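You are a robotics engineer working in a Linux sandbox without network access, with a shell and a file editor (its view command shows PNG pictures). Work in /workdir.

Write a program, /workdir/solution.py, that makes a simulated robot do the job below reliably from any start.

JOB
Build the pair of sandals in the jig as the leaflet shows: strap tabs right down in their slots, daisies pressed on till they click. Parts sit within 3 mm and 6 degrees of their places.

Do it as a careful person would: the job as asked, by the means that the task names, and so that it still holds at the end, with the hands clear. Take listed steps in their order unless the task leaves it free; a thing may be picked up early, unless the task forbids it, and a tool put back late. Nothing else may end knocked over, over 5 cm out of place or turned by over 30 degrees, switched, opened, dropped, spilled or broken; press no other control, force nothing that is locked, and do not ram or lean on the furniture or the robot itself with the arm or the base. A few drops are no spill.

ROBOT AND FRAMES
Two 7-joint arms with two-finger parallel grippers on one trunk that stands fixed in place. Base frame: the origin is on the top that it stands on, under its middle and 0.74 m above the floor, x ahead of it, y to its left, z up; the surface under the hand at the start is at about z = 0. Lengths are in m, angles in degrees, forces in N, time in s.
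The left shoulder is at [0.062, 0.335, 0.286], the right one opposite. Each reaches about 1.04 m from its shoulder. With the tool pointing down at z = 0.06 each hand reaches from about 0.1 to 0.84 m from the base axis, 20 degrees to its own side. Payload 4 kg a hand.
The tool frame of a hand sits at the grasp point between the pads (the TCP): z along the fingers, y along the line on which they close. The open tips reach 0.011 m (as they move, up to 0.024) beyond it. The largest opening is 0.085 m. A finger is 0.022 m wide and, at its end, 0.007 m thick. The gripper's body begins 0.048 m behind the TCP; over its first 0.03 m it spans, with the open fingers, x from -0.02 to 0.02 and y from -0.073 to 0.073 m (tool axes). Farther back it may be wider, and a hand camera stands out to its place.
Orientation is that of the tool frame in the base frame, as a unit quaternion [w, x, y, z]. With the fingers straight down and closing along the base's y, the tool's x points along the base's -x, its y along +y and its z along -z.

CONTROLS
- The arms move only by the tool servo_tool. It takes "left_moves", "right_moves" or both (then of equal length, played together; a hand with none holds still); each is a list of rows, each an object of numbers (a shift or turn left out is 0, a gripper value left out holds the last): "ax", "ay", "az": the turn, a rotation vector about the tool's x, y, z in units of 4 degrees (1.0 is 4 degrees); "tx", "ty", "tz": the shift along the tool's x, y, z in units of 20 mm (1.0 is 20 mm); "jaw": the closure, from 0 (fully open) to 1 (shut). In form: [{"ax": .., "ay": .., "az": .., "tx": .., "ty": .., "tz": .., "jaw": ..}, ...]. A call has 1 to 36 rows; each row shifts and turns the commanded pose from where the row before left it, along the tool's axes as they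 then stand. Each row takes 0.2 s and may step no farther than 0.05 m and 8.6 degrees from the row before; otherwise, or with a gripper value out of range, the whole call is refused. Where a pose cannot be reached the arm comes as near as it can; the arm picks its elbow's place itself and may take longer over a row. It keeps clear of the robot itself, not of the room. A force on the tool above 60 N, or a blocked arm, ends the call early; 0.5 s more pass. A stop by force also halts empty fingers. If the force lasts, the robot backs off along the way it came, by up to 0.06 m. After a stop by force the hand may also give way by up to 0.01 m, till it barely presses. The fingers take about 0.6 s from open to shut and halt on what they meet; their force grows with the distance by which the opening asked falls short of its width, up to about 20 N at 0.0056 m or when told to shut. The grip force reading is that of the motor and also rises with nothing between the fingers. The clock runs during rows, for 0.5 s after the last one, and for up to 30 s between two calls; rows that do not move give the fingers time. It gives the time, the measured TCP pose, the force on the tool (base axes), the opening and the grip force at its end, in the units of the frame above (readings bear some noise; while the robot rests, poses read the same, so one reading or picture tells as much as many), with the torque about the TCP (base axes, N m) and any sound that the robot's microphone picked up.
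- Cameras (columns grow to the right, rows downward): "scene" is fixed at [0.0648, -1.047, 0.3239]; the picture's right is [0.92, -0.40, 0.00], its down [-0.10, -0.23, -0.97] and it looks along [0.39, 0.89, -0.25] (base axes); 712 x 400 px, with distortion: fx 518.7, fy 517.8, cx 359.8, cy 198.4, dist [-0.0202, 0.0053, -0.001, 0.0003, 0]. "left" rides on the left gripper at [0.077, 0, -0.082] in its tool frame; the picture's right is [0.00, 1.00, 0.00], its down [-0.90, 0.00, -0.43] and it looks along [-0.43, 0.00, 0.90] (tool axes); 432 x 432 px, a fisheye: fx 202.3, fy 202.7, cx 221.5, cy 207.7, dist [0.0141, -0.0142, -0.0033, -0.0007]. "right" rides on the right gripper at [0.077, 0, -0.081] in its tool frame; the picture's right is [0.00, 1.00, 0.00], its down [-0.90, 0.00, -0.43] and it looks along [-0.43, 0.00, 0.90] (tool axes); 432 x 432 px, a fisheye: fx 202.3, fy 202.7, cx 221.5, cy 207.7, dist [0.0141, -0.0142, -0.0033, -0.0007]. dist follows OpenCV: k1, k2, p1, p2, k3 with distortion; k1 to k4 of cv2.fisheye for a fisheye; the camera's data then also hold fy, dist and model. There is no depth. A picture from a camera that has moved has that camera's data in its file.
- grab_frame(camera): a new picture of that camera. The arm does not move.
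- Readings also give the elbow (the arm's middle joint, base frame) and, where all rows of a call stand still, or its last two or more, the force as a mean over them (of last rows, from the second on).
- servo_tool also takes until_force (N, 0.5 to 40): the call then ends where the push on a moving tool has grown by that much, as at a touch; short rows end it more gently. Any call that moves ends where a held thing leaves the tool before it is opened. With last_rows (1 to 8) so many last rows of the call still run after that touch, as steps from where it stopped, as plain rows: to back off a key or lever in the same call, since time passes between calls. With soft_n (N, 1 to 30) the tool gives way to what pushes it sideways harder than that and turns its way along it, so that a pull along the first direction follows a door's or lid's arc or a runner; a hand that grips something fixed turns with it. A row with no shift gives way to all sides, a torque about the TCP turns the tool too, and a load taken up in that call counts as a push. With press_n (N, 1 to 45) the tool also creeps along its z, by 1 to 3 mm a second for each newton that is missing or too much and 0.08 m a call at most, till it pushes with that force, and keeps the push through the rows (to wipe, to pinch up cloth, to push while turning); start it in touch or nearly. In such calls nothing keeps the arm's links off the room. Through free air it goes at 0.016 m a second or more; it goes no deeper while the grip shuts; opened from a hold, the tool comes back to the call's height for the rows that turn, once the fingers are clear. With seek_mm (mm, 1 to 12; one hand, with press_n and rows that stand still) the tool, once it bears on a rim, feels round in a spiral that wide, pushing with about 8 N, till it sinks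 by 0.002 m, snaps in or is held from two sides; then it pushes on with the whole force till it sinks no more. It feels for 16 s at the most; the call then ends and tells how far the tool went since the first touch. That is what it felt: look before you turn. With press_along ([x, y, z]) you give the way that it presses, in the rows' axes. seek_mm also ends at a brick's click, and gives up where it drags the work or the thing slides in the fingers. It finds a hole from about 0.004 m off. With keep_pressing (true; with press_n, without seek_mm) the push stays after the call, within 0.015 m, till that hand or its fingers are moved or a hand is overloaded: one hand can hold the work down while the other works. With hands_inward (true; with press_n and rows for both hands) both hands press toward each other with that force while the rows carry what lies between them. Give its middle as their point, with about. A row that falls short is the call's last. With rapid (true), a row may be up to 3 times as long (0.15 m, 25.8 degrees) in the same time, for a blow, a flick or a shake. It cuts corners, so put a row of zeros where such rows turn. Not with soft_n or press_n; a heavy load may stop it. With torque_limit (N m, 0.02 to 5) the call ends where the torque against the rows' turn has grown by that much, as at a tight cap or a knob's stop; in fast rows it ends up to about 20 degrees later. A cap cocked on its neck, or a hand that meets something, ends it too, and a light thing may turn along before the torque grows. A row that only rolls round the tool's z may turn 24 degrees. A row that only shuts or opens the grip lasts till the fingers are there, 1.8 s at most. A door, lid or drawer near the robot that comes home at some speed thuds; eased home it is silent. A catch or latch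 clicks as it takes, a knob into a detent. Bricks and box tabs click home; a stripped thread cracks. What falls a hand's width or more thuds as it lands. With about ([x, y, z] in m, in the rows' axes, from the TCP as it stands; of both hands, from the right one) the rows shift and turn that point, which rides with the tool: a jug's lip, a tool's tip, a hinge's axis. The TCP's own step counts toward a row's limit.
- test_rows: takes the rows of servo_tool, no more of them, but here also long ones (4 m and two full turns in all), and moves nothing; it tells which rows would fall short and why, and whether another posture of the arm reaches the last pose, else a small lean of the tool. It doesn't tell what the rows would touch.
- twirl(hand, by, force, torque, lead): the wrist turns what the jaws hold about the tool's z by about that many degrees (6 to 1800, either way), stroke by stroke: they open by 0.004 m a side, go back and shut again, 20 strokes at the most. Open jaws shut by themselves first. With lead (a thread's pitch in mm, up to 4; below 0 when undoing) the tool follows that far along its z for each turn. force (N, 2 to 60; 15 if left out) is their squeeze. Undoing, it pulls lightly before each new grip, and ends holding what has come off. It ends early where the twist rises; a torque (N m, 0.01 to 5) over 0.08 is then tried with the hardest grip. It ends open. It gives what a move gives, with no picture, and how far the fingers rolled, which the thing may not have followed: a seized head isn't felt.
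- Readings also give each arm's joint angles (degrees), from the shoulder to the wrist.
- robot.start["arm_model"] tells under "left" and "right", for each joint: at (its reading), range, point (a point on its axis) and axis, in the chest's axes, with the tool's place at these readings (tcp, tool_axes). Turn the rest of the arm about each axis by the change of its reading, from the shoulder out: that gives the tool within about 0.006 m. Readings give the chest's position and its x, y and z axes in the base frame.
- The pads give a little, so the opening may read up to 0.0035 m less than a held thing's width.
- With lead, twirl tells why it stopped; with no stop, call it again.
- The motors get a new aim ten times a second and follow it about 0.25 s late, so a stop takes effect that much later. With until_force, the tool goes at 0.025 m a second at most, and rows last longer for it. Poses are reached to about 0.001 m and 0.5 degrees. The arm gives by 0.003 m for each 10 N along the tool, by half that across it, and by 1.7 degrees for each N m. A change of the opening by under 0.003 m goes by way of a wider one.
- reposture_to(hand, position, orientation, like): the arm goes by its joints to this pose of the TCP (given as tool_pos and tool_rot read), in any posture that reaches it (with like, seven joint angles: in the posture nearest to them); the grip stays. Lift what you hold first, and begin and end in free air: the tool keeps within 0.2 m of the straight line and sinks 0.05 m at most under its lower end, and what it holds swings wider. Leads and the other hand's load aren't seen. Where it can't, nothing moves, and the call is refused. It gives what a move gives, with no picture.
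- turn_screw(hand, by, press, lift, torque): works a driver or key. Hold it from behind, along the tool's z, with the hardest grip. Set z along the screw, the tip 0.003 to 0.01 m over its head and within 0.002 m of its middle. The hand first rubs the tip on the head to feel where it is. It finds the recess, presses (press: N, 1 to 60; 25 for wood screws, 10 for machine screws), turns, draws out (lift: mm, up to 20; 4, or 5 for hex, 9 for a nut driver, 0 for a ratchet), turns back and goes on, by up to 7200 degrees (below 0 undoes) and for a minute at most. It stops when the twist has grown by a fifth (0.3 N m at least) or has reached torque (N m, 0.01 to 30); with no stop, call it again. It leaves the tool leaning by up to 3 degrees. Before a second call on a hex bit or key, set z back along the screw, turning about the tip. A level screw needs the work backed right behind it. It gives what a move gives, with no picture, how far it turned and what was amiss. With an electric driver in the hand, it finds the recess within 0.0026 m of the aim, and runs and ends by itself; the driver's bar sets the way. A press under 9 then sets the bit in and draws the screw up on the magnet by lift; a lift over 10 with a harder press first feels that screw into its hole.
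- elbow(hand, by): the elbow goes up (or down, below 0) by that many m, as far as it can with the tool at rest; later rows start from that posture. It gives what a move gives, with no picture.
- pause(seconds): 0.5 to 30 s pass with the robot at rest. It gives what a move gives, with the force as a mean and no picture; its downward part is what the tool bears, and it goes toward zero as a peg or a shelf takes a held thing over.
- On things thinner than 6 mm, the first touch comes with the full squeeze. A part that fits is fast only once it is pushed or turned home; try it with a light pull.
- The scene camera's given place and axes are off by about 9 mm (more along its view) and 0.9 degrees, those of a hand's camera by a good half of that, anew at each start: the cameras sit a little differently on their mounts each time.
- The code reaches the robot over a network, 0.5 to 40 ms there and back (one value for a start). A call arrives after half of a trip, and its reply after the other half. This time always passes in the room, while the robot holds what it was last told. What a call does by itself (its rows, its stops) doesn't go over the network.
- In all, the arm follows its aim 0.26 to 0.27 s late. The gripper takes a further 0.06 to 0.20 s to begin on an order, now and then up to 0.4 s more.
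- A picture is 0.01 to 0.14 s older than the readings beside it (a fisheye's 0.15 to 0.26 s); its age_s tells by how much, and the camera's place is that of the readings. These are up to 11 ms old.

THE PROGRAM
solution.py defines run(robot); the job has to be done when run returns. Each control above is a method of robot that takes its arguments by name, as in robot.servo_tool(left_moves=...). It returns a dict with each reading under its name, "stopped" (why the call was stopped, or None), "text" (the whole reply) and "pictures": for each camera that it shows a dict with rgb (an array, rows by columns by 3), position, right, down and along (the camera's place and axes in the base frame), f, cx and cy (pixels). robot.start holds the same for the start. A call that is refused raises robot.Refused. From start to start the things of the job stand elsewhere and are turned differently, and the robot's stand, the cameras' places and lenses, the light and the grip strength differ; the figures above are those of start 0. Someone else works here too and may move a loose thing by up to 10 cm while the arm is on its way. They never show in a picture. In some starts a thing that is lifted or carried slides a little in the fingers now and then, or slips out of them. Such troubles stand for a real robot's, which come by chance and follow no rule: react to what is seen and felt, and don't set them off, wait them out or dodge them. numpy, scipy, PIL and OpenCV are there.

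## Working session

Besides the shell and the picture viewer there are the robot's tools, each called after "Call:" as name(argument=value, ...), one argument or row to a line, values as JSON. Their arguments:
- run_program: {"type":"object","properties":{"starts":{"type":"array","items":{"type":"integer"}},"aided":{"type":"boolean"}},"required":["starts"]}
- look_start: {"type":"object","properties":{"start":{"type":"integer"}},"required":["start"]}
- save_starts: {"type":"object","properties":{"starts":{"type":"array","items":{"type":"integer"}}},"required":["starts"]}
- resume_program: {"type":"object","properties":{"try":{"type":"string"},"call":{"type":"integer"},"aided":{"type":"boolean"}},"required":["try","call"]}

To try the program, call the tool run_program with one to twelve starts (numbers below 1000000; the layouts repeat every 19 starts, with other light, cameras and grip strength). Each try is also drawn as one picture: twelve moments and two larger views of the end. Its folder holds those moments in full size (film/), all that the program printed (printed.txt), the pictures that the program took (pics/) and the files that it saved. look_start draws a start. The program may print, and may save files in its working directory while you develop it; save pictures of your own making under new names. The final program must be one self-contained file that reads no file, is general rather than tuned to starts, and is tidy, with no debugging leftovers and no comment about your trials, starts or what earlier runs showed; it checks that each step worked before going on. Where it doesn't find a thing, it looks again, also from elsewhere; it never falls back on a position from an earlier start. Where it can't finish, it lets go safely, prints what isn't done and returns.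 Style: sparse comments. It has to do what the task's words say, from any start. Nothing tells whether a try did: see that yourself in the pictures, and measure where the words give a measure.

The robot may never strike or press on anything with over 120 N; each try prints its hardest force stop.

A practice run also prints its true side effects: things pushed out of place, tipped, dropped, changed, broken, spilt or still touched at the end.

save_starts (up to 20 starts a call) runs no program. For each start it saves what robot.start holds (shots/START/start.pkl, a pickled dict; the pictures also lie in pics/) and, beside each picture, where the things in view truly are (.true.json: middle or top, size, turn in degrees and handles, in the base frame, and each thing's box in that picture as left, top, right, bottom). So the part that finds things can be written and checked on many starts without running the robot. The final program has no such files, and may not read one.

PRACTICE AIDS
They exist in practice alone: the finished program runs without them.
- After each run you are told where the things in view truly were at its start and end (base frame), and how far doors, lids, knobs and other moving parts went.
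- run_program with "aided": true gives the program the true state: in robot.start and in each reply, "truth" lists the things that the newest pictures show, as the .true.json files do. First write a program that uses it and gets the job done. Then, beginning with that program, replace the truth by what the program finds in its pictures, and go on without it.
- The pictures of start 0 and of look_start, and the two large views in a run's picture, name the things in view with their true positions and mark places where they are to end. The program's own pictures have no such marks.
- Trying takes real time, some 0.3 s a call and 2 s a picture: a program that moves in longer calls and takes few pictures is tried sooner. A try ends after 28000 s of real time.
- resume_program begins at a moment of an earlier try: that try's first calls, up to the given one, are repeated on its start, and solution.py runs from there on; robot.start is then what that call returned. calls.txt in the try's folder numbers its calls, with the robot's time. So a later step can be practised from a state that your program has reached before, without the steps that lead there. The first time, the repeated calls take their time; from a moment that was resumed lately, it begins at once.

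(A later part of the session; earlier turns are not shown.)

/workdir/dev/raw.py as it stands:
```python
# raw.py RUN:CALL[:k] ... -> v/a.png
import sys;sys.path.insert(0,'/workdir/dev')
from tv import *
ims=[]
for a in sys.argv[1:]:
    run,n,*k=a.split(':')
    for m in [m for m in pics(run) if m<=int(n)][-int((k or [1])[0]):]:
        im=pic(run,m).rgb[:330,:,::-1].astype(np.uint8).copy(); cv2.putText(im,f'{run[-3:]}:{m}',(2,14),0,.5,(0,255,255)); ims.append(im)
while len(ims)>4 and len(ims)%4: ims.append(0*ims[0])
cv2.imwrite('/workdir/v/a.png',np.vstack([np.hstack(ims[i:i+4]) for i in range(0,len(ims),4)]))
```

```bash
cd /workdir && cat src/70_task.py src/90_dbg.py
```

```text
# ---------------------------------------------------------------- the job

# What each part sits on, how far it sinks from its first touch, and the pushes that seat it.
Step = namedtuple("Step", "base depth forces")
STEPS = {
    "sole": Step("print", 8 * MM, [12]),
    "cork": Step("sole", 20 * MM, [12]),
    "footbed": Step("cork", 4 * MM, [12]),
    "toe strap": Step("footbed", TAB_LENGTH * MM, [14]),
    "instep strap": Step("footbed", TAB_LENGTH * MM, [14]),
    "daisy": Step("toe strap", (STUD_TOP - STUD_FOOT) * MM, [9, 14, 20]),
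}
OFFSETS = [(0, 0), (0, 0), *circle(0, 0, 1.3 * MM, 6)]
HEIGHTS = (0.006, 0.03, 0.054, 0.08)


def seats(kind, side):
    """The equally good poses of a part in the frame of what it sits on."""
    top = THICKNESS.get(STEPS[kind].base, STUD_FOOT)
    if kind == "daisy":
        return [shift(z=top * MM) @ turn("z", yaw) for yaw in range(0, 360, 45)]
    if kind in STRAPS:
        x, y = STRAPS[kind]["place"]
        seat = shift(x * MM, y * side * MM, (top - TAB_LENGTH) * MM)
        return [seat, seat @ turn("z", 180)]
    return [shift(z=top * MM)]


class Job:
    def __init__(self, robot):
        self.scene = Scene()
        self.arms = {side: Worker(robot, name, self.scene) for name, side in SIDES.items()}
        for side, arm in self.arms.items():
            arm.partner = self.arms[-side]

    def missing(self):
        return [step for step in product(STEPS, SIDES.values()) if step not in self.scene.built]

    def base(self, kind, side):
        return self.scene.built[STEPS[kind].base, side]

    def close_ups(self, thing, side):
        """Two pictures of the thing, and the arm that took them with the other out of its way."""
        nearer = self.arms[1 if thing.middle[1] > self.scene.jig.middle[1] - 0.15 * self.half(side) else -1]
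        for arm in (nearer, nearer.partner):
            with suppress(Setback):
                arm.partner.park()
                return arm, arm.close_ups(thing)
        return nearer, []

    def prepare(self):
        scene, arms = self.scene, self.arms.values()
        shots = [arm.shot for arm in arms]
        for y, z in ((0.4, 0.3), (0.2, 0.33), (0.55, 0.33)):
            for arm in arms:
                arm.move(placed(arm.pose, x=0.4, z=0.36))
                arm.unwind(0.45, y * arm.side, z)
                shots.append(arm.look())
                arm.mount.grey = grey_of(shot.middle_colours() for shot in shots if shot.mount is arm.mount)
            scene.jig = find_jig(shots)
            log("jig", show(scene.jig.pose), scene.jig.quality)  #dbg
            if scene.jig.quality > 0.4:
                break
        else:
            raise Setback("the jig is not to be found")
        for arm in arms:
            arm.partner.park()
            shots += self.calibrate(arm) + self.overview(arm)
        scene.board, scene.leaflet, wall = find_furniture(shots)
        scene.fixtures.append(wall)
        for side in SIDES.values():
            place = shift(0, side * FOOT_APART * MM, THICKNESS["jig"] * MM)
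            scene.built["print", side] = Thing("print", scene.jig.pose @ place, side)
        log("furniture", [show(thing.pose) for thing in (scene.board, scene.leaflet, wall)])  #dbg
        for kind in STEPS:
            found = find_parts(kind, shots, [scene.leaflet])
            scene.loose += [part for part in found[:2] if part.quality > 0.3]
            log("survey", kind, [(part.side, show(part.pose), "%.2f" % part.quality) for part in found[:3]])  #dbg

    def calibrate(self, arm):
        jig, shots = self.scene.jig, []
        for swing in (0, 20):
            for out, height, twist, pitch in ((0.04, 0.19, -75, 0), (0.11, 0.2, 0, -20),
                                              (0.04, 0.19, 85, 0), (0.14, 0.35, 30, 0)):
                yaw = turn("z", arm.bearing(jig.middle) + twist * arm.side + swing)
                eye = shift(*jig.pose[:2, 3]) @ yaw @ shift(out, 0, height)
                tool = eye @ DOWN @ turn("y", pitch) @ shift(*-CAMERA[:3, 3])
                arm.follow(arm.sweep([arm.pose, tool]), still=3)
                shots.append(arm.look())
            ring = along_outline(1.2 * jig.shape.prisms[0].outline, 5 * MM)[0]
            arm.mount.grey = grey_of(shot.colours(transform(jig.pose, at_height(ring, 0))) for shot in shots)
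            pose, quality = calibrate(arm.mount, shots, jig.pose)
            log("calibrated", show(pose), quality)  #dbg
            if quality > SURE:
                jig.pose = pose
                return shots
            arm.mount.error = np.eye(4)
            jig.pose = find_jig(shots).pose
        raise Setback(f"the {arm.name} camera cannot be calibrated")

    def overview(self, arm, nearer=0.0):
        shots = []
        for x, y, z, yaw in ((0.42, 0.22, 0.25, 75), (0.52, 0.36, 0.31, 0), (0.42, 0.52, 0.25, -75)):
            y = self.scene.jig.pose[1, 3] + (y - 2 * nearer) * arm.side
            with suppress(Setback):
                arm.travel(pointing_down(x - nearer, y, z, yaw * arm.side), WIDEST)
            shots.append(arm.look())
        return shots

    def refind_jig(self, arm, mark):
        """Finds a part of the build again and carries the jig and the rest along with it."""
        scene = self.scene
        found = [thing for thing in find_parts(mark.kind, arm.views(mark, 3, 0.33), (), mark.pose[2, 3])
                 if thing.side == mark.side and abs(thing.pose[2, 3] - mark.pose[2, 3]) < 4 * MM]
        if found and found[0].quality > SURE and apart(found[0].pose, mark.pose)[0] > 4 * MM:
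            change = levelled(found[0].pose, 0) @ inverse(levelled(mark.pose, 0))
            log("JIG MOVED", show(change))  #dbg
            for thing in (scene.jig, *scene.built.values()):
                thing.pose = change @ thing.pose

    def measure(self, part, pose, shots):
        """Whether the pictures show the part at about that pose; if so, it is moved there."""
        others = self.scene.things(part)
        poses = [pose]
        if part.kind in STRAPS:
            poses += strap_poses(part.kind, shots, transform(pose, part.shape.middle))
        best = confirmed([Thing(part.kind, pose, part.side) for pose in poses], shots, others)[0]
        if part.kind == "daisy" and lean(best.pose) < 7:
            best.pose = levelled(best.pose)
            confirmed([best], shots, others, leeway(3, 3, 0.01, 5))
        note("locate", Thing(part.kind, pose, part.side), best, shots)  #dbg
        if best.quality < SURE or self.is_twin(part, best):
            return False
        part.pose, part.quality = best.pose, best.quality
        return True

    def is_twin(self, part, thing):
        return any(other.kind == part.kind and np.linalg.norm(other.middle - thing.middle) < 0.018
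                   for other in self.scene.things(part))

    def sightings(self, part, shots):
        """Where else in the pictures the part may be, the likeliest first."""
        screens = [self.scene.leaflet, *self.scene.built.values()]
        found = [thing for height in HEIGHTS for thing in find_parts(part.kind, shots, screens, height)
                 if thing.side == part.side and thing.quality > 0.25 and not self.is_twin(part, thing)]
        log("sightings", [(show(thing.pose), "%.2f" % thing.quality) for thing in distinct(found)])  #dbg
        return distinct(found)[:2]

    def searches(self, arm, part):
        """Sets of pictures that take in more and more of the table."""
        with suppress(Setback):
            arm.partner.park()
            yield arm.views(part, 3, 0.33)
        for nearer in (0, 0.08):
            shots = []
            for arm in self.arms.values():
                arm.partner.park()
                shots += self.overview(arm, nearer)
            yield shots

    def locate(self, part, side):
        """Measures the part from close by, wherever it is, and returns the arm that did so."""
        arm, shots = self.close_ups(part, side)
        if shots and self.measure(part, part.pose, shots):
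            return arm
        for views in filter(None, chain([shots], self.searches(arm, part))):
            for sighting in self.sightings(part, views):
                arm, shots = self.close_ups(sighting, side)
                if shots and self.measure(part, sighting.pose, shots):
                    return arm
        raise Setback(f"the {part.kind} is not to be found")

    def is_seated(self, part, side, shots):
        base = self.base(part.kind, side)
        goal = min((base.pose @ seat for seat in seats(part.kind, side)),
                   key=lambda goal: apart(goal, part.pose)[1])
        fit = Fit(part.shape, shots, goal, leeway(3, 3, 0.2, 5), others=self.scene.things(part))
        rise = (transform(fit.pose, part.shape.skin) - transform(goal, part.shape.skin))[:, 2]
        distance, angle = apart(levelled(fit.pose, goal[2, 3]), goal)
        note("seated rise %.1f" % (np.abs(rise).max() * 1e3), Thing(part.kind, goal, part.side), fit, shots)  #dbg
        seated = (fit.quality > 0.45 and np.abs(rise).max() < 2.5 * MM
                  and (distance < 3.5 * MM if part.kind == "daisy" else distance < 5 * MM and angle < 5))
        if seated:
            part.pose = levelled(fit.pose, goal[2, 3])
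        return seated

    def aim(self, arm, base, seat, side):
        """Holds the part beside its seat and measures both in one picture."""
        scene, part = self.scene, arm.held
        arm.hold_beside(base, shift(z=STEPS[part.kind].depth + 0.022) @ base.pose @ seat)
        shot = arm.see_grip()
        fit = Fit(base.shape, [shot], base.pose, leeway(10, 0.1, 0.01, 10), (9, 6, 3, 2), scene.things(base))
        note("base", base, fit, [shot])  #dbg
        if fit.quality < 0.4 or apart(fit.pose, base.pose)[0] > 8 * MM:
            arm.recover()
            self.refind_jig(arm, base if base.side else self.base(base.kind, side))
            raise Setback(f"the {base.kind} is no longer where it was")
        base.pose = fit.pose

    def insert(self, arm, seat, side):
        part = arm.held
        base, step = self.base(part.kind, side), STEPS[part.kind]
        for offset in OFFSETS:
            self.aim(arm, base, seat, side)
            if arm.press_home(shift(*offset) @ base.pose @ seat, step.depth, step.forces):
                arm.release()
                if part.kind == "daisy" and not arm.clicked:
                    raise Setback("the daisy came off again")
                return
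            log("RETRY")  #dbg
        raise Setback(f"the {part.kind} does not go home")

    def pick_part(self, kind, side):
        """The loose part nearest to its side; one not seen so far is first looked for at the jig."""
        scene, own = self.scene, side if kind in THICKNESS else 0
        parts = [part for part in scene.loose if (part.kind, part.side) == (kind, own)]
        if not parts:
            parts = [Thing(kind, scene.jig.pose, own)]
            scene.loose += parts
        return max(parts, key=lambda part: self.half(side) * part.middle[1])

    def mount(self, kind, side):
        part, failed, setbacks = self.pick_part(kind, side), [], 0
        for _ in range(14):
            tried = []
            try:
                arm = self.locate(part, side)
                base = self.base(kind, side).pose
                goals = [base @ seat for seat in seats(kind, side)]
                arm, grasp, target = plan_move(self.scene, [arm, arm.partner], part, goals, failed)
                tried = [(arm, grasp)]
                arm.partner.park()
                arm.take(part, grasp)
                if not any(target is goal for goal in goals):
                    arm.put_down(target)
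                    continue
                self.insert(arm, inverse(base) @ target, side)
                if not any(self.is_seated(part, side, arm.close_ups(part)) for _ in range(2)):
                    raise Setback(f"the {kind} does not sit in its place")
                self.scene.loose.remove(part)
                self.scene.built[kind, side] = part
                return
            except Setback as setback:
                log("SETBACK", setback)  #dbg
                failed += tried
                setbacks += 1
                if setbacks == 7:
                    raise
                for arm in self.arms.values():
                    arm.recover()
        raise Setback(f"the {kind} cannot be turned the right way")

    def half(self, side):
        """On which of the robot's sides that sandal lies."""
        return side if self.scene.jig.pose[1, 1] > -0.3 else -side

    def inspect(self):
        """Looks both sandals over and counts what is out of place as loose again."""
        built = self.scene.built
        for side in SIDES.values():
            arm, shots = self.close_ups(built["toe strap", side], side)
            for kind in (*STRAPS, "daisy"):
                part = built[kind, side]
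                if (STEPS[kind].base, side) not in built or not (
                        self.is_seated(part, side, shots) or self.is_seated(part, side, arm.close_ups(part))):
                    log("UNSEATED", kind, side)  #dbg
                    self.scene.loose.append(built.pop((kind, side)))

    def build(self):
        for _ in range(3):
            for kind, side in self.missing():
                log("=====", kind, side); save_state(self)  #dbg
                self.mount(kind, side)
            self.inspect()
            if not self.missing():
                return
        raise Setback("parts keep coming loose")


def run(robot):
    job = Job(robot)
    try:
        job.prepare()
        job.build()
        print("Both sandals are built.")
    except (Setback, robot.Refused) as trouble:
        names = {side: name for name, side in SIDES.items()}
        undone = ", ".join(f"{names[side]} {kind}" for kind, side in job.missing())
        print(f"Stopped: {trouble}. Not done: {undone}.")
    for arm in job.arms.values():
        with suppress(Setback, robot.Refused):
            arm.recover()
            arm.park()


import pickle, time, re
DBG = dict(n=0, calls=0, clock=0.0, log=None, shot=None)
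def log(*a):
    if DBG["log"] is None: DBG["log"] = open("log.txt", "w", buffering=1)
    print("%4d %5.0f" % (DBG["calls"], DBG["clock"]), *a, file=DBG["log"])
def show(T): return '[%.1f %.1f %.1f] yaw %.1f lean %.1f' % (*T[:3, 3] * 1000, heading(T), lean(T))
def keep(arm, picture):
    DBG["calls"] += 1
    p = dict(picture); p.update(hand=arm.name, width=arm.opening, mount=vars(arm.mount),
        held=arm.held and (arm.held.kind, arm.held.side, arm.grip))
    pickle.dump(p, open("p%03d.pkl" % DBG["calls"], "wb"))
    DBG["shot"] = Shot(picture, arm.mount, arm.opening)
def trace(arm, goal, rows, options):
    DBG["calls"] += 1; r = arm.reply; DBG["clock"] = r["clock"]
    extra = [l for l in r["text"].split("\n") if not re.match(r"\s*(left_|right_|chest|clock|left joints allow|right joints allow)", l)]
    log("   .", arm.name, rows, {k: v for k, v in options.items() if k != "press_along"} or "", "err %.1f %.1f" % (apart(arm.pose, goal)[0] * 1e3, apart(arm.pose, goal)[1]),
        np.round(arm.pose[:3, 3] * 1e3, 1), "F", arm.force, "J", arm.joints.round().astype(int), "w %.1f" % (arm.opening * 1e3), re.sub("; the commanded pose[a-z ,']*| \\((left|right) hand\\)", "", " ".join(extra)).replace("the force on the tool changed by as much as was asked", "touch"))
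def tested(reply):
    DBG["calls"] += 1
    if DBG["calls"] < 12 or len(reply) > DBG.setdefault("ok", len(reply)) or "hand would" in reply["text"]: log("TEST", reply["text"])
def draw(shot, shape, pose, others=()):
    k = min(4.0, 150 / np.ptp(shot.project(transform(pose, shape.skin)), axis=0).max() * 1.9)
    im = cv2.resize(shot.rgb[..., ::-1].astype(np.uint8), None, fx=k, fy=k, interpolation=cv2.INTER_CUBIC)
    for e in shape.edges:
        P, px, n = visible_edges(shot, shape, e, pose, others)
        if not len(P): continue
        off, ok = find_edges(shot, e, px, n, 2)
        for p, o, g in zip(px, off, ok):
            cv2.circle(im, tuple(int(round(v * 8)) for v in (p + 0.5) * k - 0.5), 5, (0, 255, 0) if g and abs(o) < 0.7 else (0, 255, 255) if g else (255, 0, 0), -1, cv2.LINE_AA, 3)
    px = shot.project(transform(pose, shape.skin)); c = (px.min(0) + px.max(0)) / 2 * k
    im = cv2.getRectSubPix(im, (360, 360), tuple(float(round(v)) for v in c)); DBG["n"] += 1
    cv2.putText(im, str(DBG["calls"]), (4, 16), 0, 0.5, (0, 255, 255))
    cv2.imwrite("d%03d_%03d.jpg" % (DBG["calls"], DBG["n"]), im)
def note(what, part, fit, shots=None):
    log(what, part.kind, show(fit.pose), "d", np.round(difference(fit.pose, part.pose) * [1e3, 1e3, 1e3, 57, 57, 57], 1), "q %.2f" % fit.quality)
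    for s in shots or [DBG["shot"]]: draw(s, part.shape, fit.pose)
def save_state(job):
    sc = job.scene; t = lambda x: (x.kind, x.pose, x.side, x.quality)
    pickle.dump(dict(fixtures=[t(x) for x in sc.fixtures], board=t(sc.board), leaflet=t(sc.leaflet), jig=t(sc.jig), loose=[t(x) for x in sc.loose],
        built={k: t(x) for k, x in sc.built.items()}, calls=DBG["calls"], arms={s: dict(shoulder=a.shoulder, pose=a.pose, opening=a.opening, joints=a.joints, mount=vars(a.mount)) for s, a in job.arms.items()}),
        open("s%03d.pkl" % DBG["calls"], "wb"))
def load_state(robot, S):
    def t(x):
        thing = Thing(*x[:3]); thing.quality = x[3]; return thing
    job = Job.__new__(Job); job.robot = robot; job.scene = sc = Scene(); job.arms = {}; DBG["calls"] = S["calls"]
    sc.fixtures, sc.loose = [t(x) for x in S["fixtures"]], [t(x) for x in S["loose"]]
    sc.board, sc.leaflet, sc.jig, sc.built = t(S["board"]), t(S["leaflet"]), t(S["jig"]), {k: t(x) for k, x in S["built"].items()}
    for name, s in SIDES.items():
        a = job.arms[s] = Worker.__new__(Worker); d = dict(S["arms"][s]); a.mount = Mount.__new__(Mount); vars(a.mount).update(d.pop("mount")); vars(a).update(d)
        a.robot, a.name, a.side, a.scene, a.held, a.grip, a.clicked = robot, name, s, sc, None, None, False
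        p = np.array([0.43, 0.52 * s, 0.2]); a.rest = pointing_down(*p, a.bearing(p))
        if robot: a.read(robot.start)
    for s, a in job.arms.items(): a.partner = job.arms[-s]
    return job
np.set_printoptions(suppress=True, linewidth=200)
```

```bash
cd /workdir && cat src/40_arm.py src/50_plan.py
```

```text
# ---------------------------------------------------------------- the arms

UPPER_ARM, FOREARM, HAND = 0.4208, 0.3143, 0.3095
WIDEST = 0.085
STAND_OFF = 0.07
STIFFNESS = 2200
DOWN = turn("x", 180)


class Setback(Exception):
    """A step did not go as it was meant to."""


def pointing_down(x, y, z, yaw=0.0):
    return shift(x, y, z) @ turn("z", yaw) @ DOWN


def wrist_of(tool):
    return tool[..., :3, 3] - HAND * tool[..., :3, 2]


def straight(start, end, step=0.04):
    change = difference(end, start)
    distance, angle = apart(end, start)
    count = int(max(distance / step, angle / 7)) + 1
    return [nudged(start, change * (i + 1) / count) for i in range(count)]


class Arm:
    def __init__(self, robot, name):
        self.robot, self.name, self.side = robot, name, SIDES[name]
        axes = robot.start["arm_model"][name]["point"]
        self.shoulder = np.add(robot.start["chest position"], (*axes[0][:2], axes[1][2]))
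        self.held, self.grip, self.clicked = None, None, False
        self.mount = Mount(robot.start["pictures"][name], robot.start[f"{name}_tool_pos"])
        self.read(robot.start)
        self.shot = Shot(robot.start["pictures"][name], self.mount, self.opening)

    def read(self, reply):
        w, x, y, z = reply[f"{self.name}_tool_rot"]
        axes = Rotation.from_quat([x, y, z, w]).as_matrix()
        self.pose = make_pose(axes, reply[f"{self.name}_tool_pos"])
        self.opening = reply[f"{self.name}_gripper_width"]
        self.force = np.array(reply[f"{self.name}_wrist_force"])
        self.joints = np.array(reply[f"{self.name}_joint angles"])
        for sound in re.findall("snap|click|pop", reply.get("heard") or ""):
            self.clicked = sound != "pop"
        self.reply = reply

    def look(self):
        picture = self.robot.grab_frame(camera=self.name)["pictures"][self.name]
        self.shot = Shot(picture, self.mount, self.opening)
        self.pose = self.shot.tool
        keep(self, picture)  #dbg
        return self.shot

    def bearing(self, point):
        way = point - self.shoulder
        return np.arctan2(way[..., 1], way[..., 0]) / DEG

    def skeleton(self, tool):
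        """Shoulder, elbow (held upward), wrist and TCP."""
        wrist = wrist_of(tool)
        span = np.linalg.norm(wrist - self.shoulder, axis=-1, keepdims=True)
        out = (wrist - self.shoulder) / span
        along = (span ** 2 + UPPER_ARM ** 2 - FOREARM ** 2) / (2 * span)
        rise = np.sqrt(np.maximum(UPPER_ARM ** 2 - along ** 2, 0)) * unit(UP - out[..., 2:] * out)
        return [self.shoulder, self.shoulder + along * out + rise, wrist, tool[..., :3, 3]]

    def twist(self, tool):
        """How far the hand is turned from having its camera on the far side."""
        return wrap(heading(tool @ DOWN) - self.bearing(wrist_of(tool)))

    def strain(self, tool, slack=0):
        """How awkward each pose is for the arm; infinite where a joint comes near its stop."""
        shoulder, elbow, wrist, tcp = self.skeleton(tool)
        tilt = 180 - lean(tool)
        span = np.linalg.norm(wrist - shoulder, axis=-1)
        forward = 90 - angle_between(elbow - shoulder, (wrist - shoulder) * (1, 1, 0))
        bend = angle_between(wrist - elbow, tool[..., :3, 2])
        twist = abs(self.twist(tool)) + 0.6 * tilt
        across = np.maximum(-self.side * wrist[..., 1], -self.side * tcp[..., 1])
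        excess = [(0.264 - span) / 0.01, (span - 0.705) / 0.015, (10 - forward) / 3,
                  (bend - 106) / 6, (tilt - 70) / 5, (twist - 155) / 10,
                  (abs(self.bearing(wrist)) - 110) / 10, (across - 0.26) / 0.08]
        tight = np.max([(0.3 - span) / 0.04, (span - 0.65) / 0.04, (16 - forward) / 6,
                        (across - 0.05) / 0.15], 0).clip(0)
        cost = (twist / 140) ** 4 + tight ** 2 + np.maximum(bend - 90, 15 - bend).clip(0) / 20
        return cost + np.where(np.max(excess, 0) > slack, np.inf, 0)

    def effort(self, tool):
        """The strain of coming in to a grasp."""
        return np.maximum(self.strain(tool), self.strain(tool @ shift(z=-STAND_OFF), slack=0.5))

    def sweep(self, waypoints):
        """Poses a row apart through the waypoints, turning the way that the wrist can."""
        states = []
        for pose in waypoints:
            yaw = self.bearing(wrist_of(pose)) + self.twist(pose)
            tilt = rotation_vector((turn("z", -yaw) @ pose @ DOWN)[:3, :3]) / DEG
            states.append(np.r_[pose[:3, 3], tilt, yaw])
        legs = np.diff(states, axis=0)
        rows = np.maximum(np.linalg.norm(legs[:, :3], axis=1) / 0.04, np.linalg.norm(legs[:, 3:], axis=1) / 7)
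        poses = []
        for first, leg, count in zip(states, legs, np.ceil(rows - 0.01).astype(int)):
            for state in first + leg * np.linspace(0, 1, count + 1)[1:, None]:
                tilt = make_pose(rotation_matrix(state[3:6] * DEG), 0)
                poses.append(shift(*state[:3]) @ turn("z", state[6]) @ tilt @ DOWN)
        return poses

    def rows(self, poses):
        steps = (inverse(a) @ b for a, b in zip([self.pose] + poses, poses))
        values = (np.r_[step[:3, 3] / 0.02, rotation_vector(step[:3, :3]) / (4 * DEG)] for step in steps)
        return [dict(zip(("tx", "ty", "tz", "ax", "ay", "az"), row.tolist())) for row in values]

    def can_follow(self, poses):
        poses = poses[::-(1 + len(poses) // 37)][::-1] or [self.pose]
        reply = self.robot.test_rows(**{f"{self.name}_moves": self.rows(poses)})
        tested(reply)  #dbg
        return f"{self.name} hand would fall short" not in reply

    def follow(self, poses, opening=None, still=2, **options):
        rows = self.rows(poses) + [{} for _ in range(still)]
        if opening is not None:
            rows[0]["jaw"] = float(np.clip(1 - opening / WIDEST, 0, 1))
        last = poses[-1] if poses else self.pose  #dbg
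        for first in range(0, len(rows), 36):
            self.read(self.robot.servo_tool(**{f"{self.name}_moves": rows[first:first + 36]}, **options))
            trace(self, last, len(rows), options)  #dbg
            if self.reply["stopped"]:
                return False
        return True

    def move(self, goal, step=0.04, **options):
        return self.follow(straight(self.pose, goal, step), **options)

    def set_opening(self, opening):
        self.follow([], opening)

    def push(self, force, rows, direction=-UP, **options):
        along = (direction @ self.pose[:3, :3]).tolist()
        self.follow([], still=rows, press_n=force, press_along=along, **options)

    def ease(self):
        """Takes the load off the hand without lifting it."""
        for _ in range(3):
            if self.force[2] > 3:
                self.move(shift(z=(self.force[2] - 1.5) / STIFFNESS) @ self.pose, 5 * MM)

    def unwind(self, x, y, z):
        """Goes by the joints to a posture with the elbow up and the wrist straight."""
        bearing = self.bearing(np.array([x, y, z]))
        tool = pointing_down(x, y, z, bearing)
        upper, fore = np.arccos(unit(np.diff(self.skeleton(tool), axis=0))[:2, 2]) / DEG
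        like = np.array([-self.side * bearing, upper, 0, fore - upper, 0, 180 - fore, 0])
        orientation = np.roll(Rotation.from_matrix(tool[:3, :3]).as_quat(), 1)
        with suppress(self.robot.Refused):
            self.read(self.robot.reposture_to(hand=self.name, position=tool[:3, 3].tolist(),
                                              orientation=orientation.tolist(), like=like.tolist()))
        trace(self, tool, "UNWIND", {})  #dbg
        self.follow([])


# ---------------------------------------------------------------- grasps and clear ways

Grasp = namedtuple("Grasp", "tool width opening cost final")
# Where the foot's sides run nearly parallel: x, y, yaw, width and cost.
ACROSS_FOOT = [(-27, 4.1, 2, 57, 0), (-50, 2.9, 2, 58, 1.5), (42, 0.3, -8, 75, 4)]
# Yaw from a petal, width, cost and the steepest pitch.
ACROSS_DAISY = [(22.5, 27, 0, 60), (0, 28.4, 1.5, 30), (11, 28, 2, 15), (-11, 28, 2, 15)]
HAND_CORNERS = np.array([(0.1, 0, -0.08, 1), (-0.057, 0, -0.08, 1)])


def make_grasps(tip, attitude, width, cost, final):
    """Grasps with the finger tips' middle at `tip` (mm), the camera on either side."""
    tool = shift(*np.multiply(tip, MM)) @ attitude @ DOWN @ shift(z=-tip_reach(width * MM))
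    return [Grasp(tool @ turn("z", flip), width * MM, min(WIDEST, (width + play) * MM), cost + extra, final)
            for flip in (0, 180) for play, extra in ((18, 0), (8, 0.6))]


def flat_grasps(x, y, yaw, width, pitches, cost=0.0):
    grasps = []
    for pitch in pitches:
        rise = 11 * np.sin(pitch * DEG)
        tip = transform(turn("z", yaw), (-np.clip(rise, -6, 6), 0, 1.3 + abs(rise))) + (x, y, 0)
        grasps += make_grasps(tip, turn("z", yaw) @ turn("y", pitch), width,
                              cost + abs(pitch) / 12, abs(pitch) <= 20)
    return grasps


def strap_grasps(kind):
    """Across the legs, coming from any side."""
    half = STRAPS[kind]["width"] / 2
    width, height = 2 * shape_of(kind).most[1] / MM, STRAPS[kind]["widest"]
    grasps = []
    for pitch in range(-165, 181, 15):
        attitude = turn("y", pitch)
        tip, *corners = transform(attitude, [(0, 0, -10), (11, 0, -10), (-11, 0, -10)]) + (0, 0, height)
        if abs(pitch) <= 15:
            tip[2] += max(0, TAB_LENGTH + 1.5 - min(corner[2] for corner in corners))
        elif abs(pitch) < 165:
            way = -np.sign(pitch)
            tip[0] -= way * max(0, max(way * corner[0] for corner in corners) - half + 1.5)
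        grasps += make_grasps(tip, attitude, width, 0.7 * bool(pitch), abs(pitch) <= 15)
        for skew in (12, -12):
            axis, wider = ("x", 1) if abs(abs(pitch) - 90) <= 30 else ("z", 3)
            grasps += make_grasps(tip, turn(axis, skew) @ attitude, width + wider, 3.5, False)
    return grasps


def band_grasps(kind):
    """Across the band's edges, at the crown or at a leg."""
    strap, grasps = STRAPS[kind], []
    leg, crown = shape_of(kind).most[1] / MM - 1, strap["arch"][-1][1]
    places = {0: (0, 0, crown), 90: (0, leg, strap["widest"]), -90: (0, -leg, strap["widest"])}
    for (outward, place), slant in product(places.items(), range(-60, 61, 15)):
        attitude = turn("z", 90) @ turn("y", outward + slant)
        grasps += make_grasps(transform(attitude, (0, 0, -10)) + place, attitude, strap["width"], 4, False)
    return grasps


@lru_cache(maxsize=None)
def grasps_for(kind, side):
    if kind in STRAPS:
        return strap_grasps(kind) + band_grasps(kind)
    if kind == "daisy":
        return [grasp for petal, (yaw, width, cost, steepest) in product(range(0, 180, 45), ACROSS_DAISY)
                for grasp in flat_grasps(0, 0, petal + yaw, width, range(-steepest, steepest + 1, 15), cost)]
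    return [grasp for x, y, yaw, width, cost in ACROSS_FOOT
            for grasp in flat_grasps(x, y * side, yaw * side, width, range(-30, 31, 10), cost)]


class Scene:
    """What stands on the table, as last seen."""

    def __init__(self):
        self.fixtures = [Thing("trunk", np.eye(4))]
        self.board = self.leaflet = self.jig = None
        self.loose, self.built = [], {}

    def things(self, without=None):
        things = [self.board, self.leaflet, self.jig, *self.loose, *self.built.values()]
        return [thing for thing in things if thing is not None and thing is not without]

    def screens(self, without=None):
        """The things tall enough to hide others."""
        return [thing for thing in self.things(without) if thing.kind in ("leaflet", "daisy", *STRAPS)]

    def room(self, body, within, without=None):
        within = min(within, (body.shape.skin @ body.pose[2, :3]).min() + body.pose[2, 3])
        for thing in self.fixtures + self.things(without):
            within = thing.gap(body, within)
        return within

    def hand_room(self, tool, opening, within, without=None):
        for body, margin in zip(hand_things(tool, opening), (0, 4 * MM, 7 * MM)):
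            within = self.room(body, within + margin, without) - margin
            if within < -3 * MM:
                break
        return within

    def tool_for(self, part, pose, grasp):
        """Where the tool holds the part at that pose, kept off what it rests on; None if blocked."""
        tool = pose @ grasp.tool
        lacking = MM - self.room(hand_things(tool, grasp.width)[0], MM, part)
        tool = shift(z=lacking) @ tool
        stages = [(0, grasp.width)] + [(back, grasp.opening) for back in (0, 0.015, 0.04, STAND_OFF)]
        rooms = (self.hand_room(tool @ shift(z=-back), opening, MM, part) for back, opening in stages)
        return tool if lacking < 3 * MM and all(room > 0.4 * MM for room in rooms) else None

    def tightness(self, part, pose, grasp):
        tool = self.tool_for(part, pose, grasp)
        if tool is None:
            return np.inf
        bodies = zip(hand_things(shift(z=3 * MM) @ tool, grasp.opening), (4 * MM, 0.018, 0.025))
        return sum(2 - 2 * self.room(body, ample, part) / ample for body, ample in bodies)

    def free_spots(self, part):
        """Places on the board that lie apart from each other, with the room the part would have."""
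        points = np.vstack([transform(thing.pose, thing.shape.skin) for thing in self.things(part)[1:]]
                           + [transform(self.board.pose, prism.skin(0.01)) for prism in self.board.shape.prisms[1:]])
        grid = product(np.arange(-0.08, 0.13, 0.02), np.arange(-0.4, 0.41, 0.02))
        spots = [spot for spot in grid if min(self.board.shape.most[:2] - np.abs(spot)) > 0.06]
        spots = transform(self.board.pose, at_height(spots, THICKNESS["board"] * MM))
        rooms = np.minimum(cKDTree(points[:, :2]).query(spots[:, :2])[0] - part.shape.radius, 0.04)
        kept = []
        for i in np.argsort(-rooms - 0.1 * spots[:, 0]):
            if rooms[i] > -0.045 * abs(part.side) and all(np.linalg.norm(spots[i] - spots[j]) > 0.07 for j in kept):
                kept.append(i)
        return [(spots[i], rooms[i]) for i in kept[:8]]

    def resting_poses(self, part):
        """Poses in which the part may be put down for a while, with what each costs."""
        overturned = lean(part.pose) > 100
        attitudes = [np.eye(4), turn("y", 180)] if overturned else [np.eye(4)]
        if part.kind in STRAPS:
            attitudes += [turn("y", 90), turn("y", -90)]
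        if part.kind == "daisy" and overturned:
            attitudes += [turn("y", 68) @ turn("z", yaw) for yaw in np.arange(22.5, 360, 45)]
        for attitude, (spot, room) in product(attitudes, self.free_spots(part)):
            pose = attitude @ shift(*-part.shape.middle)
            pose = shift(z=-transform(pose, part.shape.skin)[:, 2].min()) @ pose
            for yaw in range(0, 360, 20):
                yield 8 - room / 0.02 + lean(pose) / 90, shift(*spot) @ turn("z", yaw) @ pose

    def is_vacant(self, part, pose):
        body = Body(part.shape, pose)
        return (self.board.gap(Body(part.shape, shift(z=5 * MM) @ pose), 5 * MM) > 4 * MM
                and all(thing.gap(body, 0.012) > 0.01 for thing in self.things(part)[1:]))


def cheapest_steps(costs, dues):
    """The (pose, hold) pairs that lead from pose 0 to a pose without a due, at the least cost."""
    lying = np.where(dues == 0, 0, np.inf)
    for _ in range(6):
        held = (costs + lying[:, None]).min(0)
        lying = np.minimum(lying, (costs + held).min(1) + dues)
    steps, pose = [], 0
    while dues[pose] and np.isfinite(costs[pose] + held).any():
        hold = np.argmin(costs[pose] + held)
        steps += [(pose, hold), (np.argmin(costs[:, hold] + lying), hold)]
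        pose = steps[-1][0]
    return steps


def plan_move(scene, arms, part, goals, failed):
    """The arm and grasp to take the part with, and the goal or stop on the way to carry it to."""
    dues, poses = zip((np.inf, part.pose), *((0, goal) for goal in goals), *scene.resting_poses(part))
    holds, stack = list(product(arms, grasps_for(part.kind, part.side))), np.array(poses)
    costs = np.full((len(poses), len(holds)), np.inf, np.float32)
    for i, (arm, grasp) in enumerate(holds):
        tools = stack @ grasp.tool
        usable = (lean(tools) > 110) & ((tools[:, 2] @ HAND_CORNERS.T).min(1) > 0)
        repeats = sum(0.5 + 2 * np.exp(-(apart(grasp.tool, other.tool)[1] / 18) ** 2)
                      for hand, other in failed if hand is arm)
        costs[usable, i] = arm.effort(tools[usable]) + (grasp.cost + repeats + arms.index(arm)) / 2
    checked = set()
    while steps := cheapest_steps(costs, np.array(dues)):
        if checked.issuperset(steps):
            log("plan", *["%s%.0f/%.0f(%.1f)" % (holds[h][0].name[0], lean(poses[p]), 180 - lean(poses[p] @ holds[h][1].tool), costs[p, h]) for p, h in steps], len(checked))  #dbg
            pose, hold = steps[1]
            return *holds[hold], poses[pose]
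        for pose, hold in set(steps) - checked:
            costs[pose, hold] += scene.tightness(part, poses[pose], holds[hold][1])
            if pose > len(goals) and not scene.is_vacant(part, poses[pose]):
                costs[pose] = np.inf
        checked.update(steps)
    raise Setback(f"the hands cannot get at the {part.kind}")
```

```bash
cd /workdir && cat L; ./L 018_start82 470 545 | cut -c1-230
```

```text
#!/bin/bash
# L run [from to] : log without plain moves
awk -v a=${2:-0} -v b=${3:-9999} '$1>=a && $1<=b' /workdir/runs/$1*/log.txt | grep -v -E '^ *[0-9]+ +[0-9]+ +\. [a-z]+ [0-9].* w [0-9. -]*$' | sed -E 's/ J \[[^]]*\]//' | tr -s ' ' | cut -c1-${W:-220}
 477 708 locate daisy [696.7 78.3 -0.5] yaw 15.7 lean 0.0 d [-1.1 -0.8 2.2 0.8 0.4 0.5] q 0.79
 477 708 plan l0/30(2.5) l0/30(1.7) 166
 480 719 . left UNWIND err 0.4 0.1 [419.7 45.7 219.8] F [ 0.7 0.7 -0.1] w 85.2 
 481 720 SETBACK the left hand has no clear way
 487 725 locate daisy [697.2 78.0 -1.3] yaw 15.6 lean 0.0 d [ 0.5 -0.2 -0.7 0. -0. -0.1] q 0.78
 487 725 plan r0/15(3.6) r0/15(1.1) 162
 492 734 . right UNWIND err 0.3 0.2 [ 419.9 -520.3 219.9] F [ 0.2 0.2 -0.1] w 84.9 
 493 735 SETBACK the right hand has no clear way
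 501 743 locate daisy [696.7 78.4 -0.0] yaw 15.0 lean 0.0 d [-0.5 0.4 1.2 -0. 0. -0.5] q 0.78
 501 743 plan l0/45(2.3) l0/45(2.8) 224
 504 746 hover daisy [696.3 78.2 -0.1] yaw 15.7 lean 0.1 d [-0.4 -0.3 -0. 0. 0.1 0.6] q 0.82
 507 752 width 0.0284 0.027 off -0.3 -0.5
 509 754 grip [-1.6 0.1 -0. -0.1 0. -0.1] q 0.49
 512 758 grip [ 0.3 -0.1 0. -0. 0. 0.1] q 0.65
 512 758 base toe strap [379.6 -153.5 40.2] yaw 0.7 lean 0.0 d [-0. 0.1 0. 0. -0. 0.5] q 0.84
 516 761 grip [-0.1 -0.1 0. 0.1 0. 0. ] q 0.61
 518 764 at [-0. -0.4 4.2 -0.4 -0.1 0.1] [-0.1 -0.3 6. ]
 519 766 at [ 0.3 -0.9 4.1 -0.4 -0.1 0. ] [-0.1 0.3 9.7]
 520 768 at [ 0.6 -1.7 4.1 -0.6 -0.1 -0. ] [-0.6 1.4 14.6]
 521 769 at [ 0.9 -2.4 3.8 -1. -0.2 -0. ] [ 0.1 0.7 20.6]
 522 771 RETRY
 525 772 grip [ 0.6 -0. 0. 0. 0. 0. ] q 0.62
 525 772 base toe strap [386.5 -163.5 40.2] yaw 1.8 lean 0.0 d [ 7. -10. 0. -0. -0. 1.1] q 0.16
 528 774 grip [ 0. -0. 0. 0. 0. 0.] q 0.67
 530 777 . left 7 {'until_force': 2.5} err 4.7 0.3 [433.7 -17.5 37.4] F [ 0.1 -0.2 0.5] w 28.1 stopped in row 4: touch
 536 792 . left UNWIND err 0.1 0.0 [420. 82. 220.1] F [-0.1 0. -0.9] w 38.2 
```

```bash
cd /workdir && awk '$1>=512 && $1<=535' runs/018_start82*/log.txt | cut -c1-260; python3 dev/raw.py 018_start82:512 018_start82:516 018_start82:525 018_start82:528; ls runs/018_start82*/ | head -30
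```

```text
 512   758 grip [ 0.3 -0.1  0.  -0.   0.   0.1] q 0.65
 512   758 base toe strap [379.6 -153.5 40.2] yaw 0.7 lean 0.0 d [-0.   0.1  0.   0.  -0.   0.5] q 0.84
 514   760    . left 5  err 1.3 0.4 [ 383.  -142.6  129.8] F [ 0.   0.8 -0.1] J [  2  58 -55  97   1  28  77] w 28.4 
 515   761    . left 5 {'press_n': 3} err 6.7 0.0 [ 383.4 -142.9  123.1] F [-0.5  0.1  0.3] J [  2  58 -55  97   1  27  77] w 28.4 
 516   761 grip [-0.1 -0.1  0.   0.1  0.   0. ] q 0.61
 517   762    . left 2  err 0.6 0.1 [ 383.2 -144.3  120.9] F [ 0.1 -0.1 -0.2] J [  3  59 -55  97   1  28  77] w 28.1 
 518   764    . left 8 {'press_n': 5} err 3.8 0.3 [ 383.3 -144.   117.1] F [-0.1 -0.3  6. ] J [  3  59 -55  97   1  27  77] w 28.1 
 518   764    at [-0.  -0.4  4.2 -0.4 -0.1  0.1] [-0.1 -0.3  6. ]
 519   766    . left 6 {'press_n': 9} err 0.6 0.1 [ 383.6 -144.5  117. ] F [-0.1  0.3  9.7] J [  3  60 -55  97   1  27  77] w 28.1 
 519   766    at [ 0.3 -0.9  4.1 -0.4 -0.1  0. ] [-0.1  0.3  9.7]
 520   768    . left 6 {'press_n': 14} err 0.8 0.2 [ 383.9 -145.2  116.9] F [-0.6  1.4 14.6] J [  3  60 -55  97   1  27  78] w 28.1 
 520   768    at [ 0.6 -1.7  4.1 -0.6 -0.1 -0. ] [-0.6  1.4 14.6]
 521   769    . left 6 {'press_n': 20} err 0.7 0.4 [ 384.2 -145.8  116.6] F [ 0.1  0.7 20.6] J [  2  60 -55  97   1  26  78] w 28.1 
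 521   769    at [ 0.9 -2.4  3.8 -1.  -0.2 -0. ] [ 0.1  0.7 20.6]
 522   771    . left 5  err 11.1 1.1 [ 383.9 -143.4  117.2] F [0.3 0.3 0.4] J [  3  59 -54  97   1  27  77] w 28.1 
 522   771 RETRY
 524   772    . left 4  err 0.7 0.1 [ 427.8 -139.2  118.8] F [0.5 0.6 0.9] J [  2  61 -54  89   2  34  78] w 28.1 
 525   772 grip [ 0.6 -0.   0.   0.   0.   0. ] q 0.62
 525   772 base toe strap [386.5 -163.5 40.2] yaw 1.8 lean 0.0 d [  7.  -10.    0.   -0.   -0.    1.1] q 0.16
 527   774    . left 6  err 1.0 0.4 [432.7 -16.9  55.3] F [-0.2  0.3  0.6] J [-15  62 -52 118   0   0  76] w 28.1 
 528   774 grip [ 0. -0.  0.  0.  0.  0.] q 0.67
 529   776    . left 4  err 0.4 0.3 [433.3 -17.6  41.7] F [ 0.2  0.7 -0.7] J [-14  63 -50 117   1  -1  76] w 28.1 
 530   777    . left 7 {'until_force': 2.5} err 4.7 0.3 [433.7 -17.5  37.4] F [ 0.1 -0.2  0.5] J [-14  64 -50 117   2  -2  76] w 28.1 stopped in row 4: touch
 531   778    . left 2  err 0.1 0.0 [433.7 -17.5  37.3] F [ 0.9 -0.2  0.5] J [-14  64 -50 117   2  -2  76] w 38.2 
 532   780    . left 6  err 0.9 0.0 [432.2  31.8  86.5] F [ 0.5  0.  -0.2] J [-24  57 -55 120   2   6  76] w 38.2 
 533   782    . left 6  err 0.8 0.0 [430.   80.9 136.9] F [-0.4  0.6  0.3] J [-35  52 -62 121   2  17  76] w 38.2 
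 534   786    . left 5 {'until_force': 10} err 1.0 0.0 [430.3  81.8 219.8] F [-0.1 -0.1  0.3] J [-41  43 -71 116  -3  29  72] w 38.2 
 535   787    . left 3  err 0.2 0.0 [419.9  82.  219.8] F [-0.1  0.4  0. ] J [-42  42 -72 118  -3  28  72] w 38.2 
calls.txt
d054_001.jpg
d054_002.jpg
d057_003.jpg
d062_004.jpg
d065_005.jpg
d065_006.jpg
d069_007.jpg
d082_008.jpg
d082_009.jpg
d090_010.jpg
d090_011.jpg
d093_012.jpg
d098_013.jpg
d101_014.jpg
d101_015.jpg
d105_016.jpg
d117_017.jpg
d117_018.jpg
d125_019.jpg
d125_020.jpg
d128_021.jpg
d133_022.jpg
d142_023.jpg
d142_024.jpg
d148_025.jpg
d148_026.jpg
d153_027.jpg
d158_028.jpg
d161_029.jpg
```

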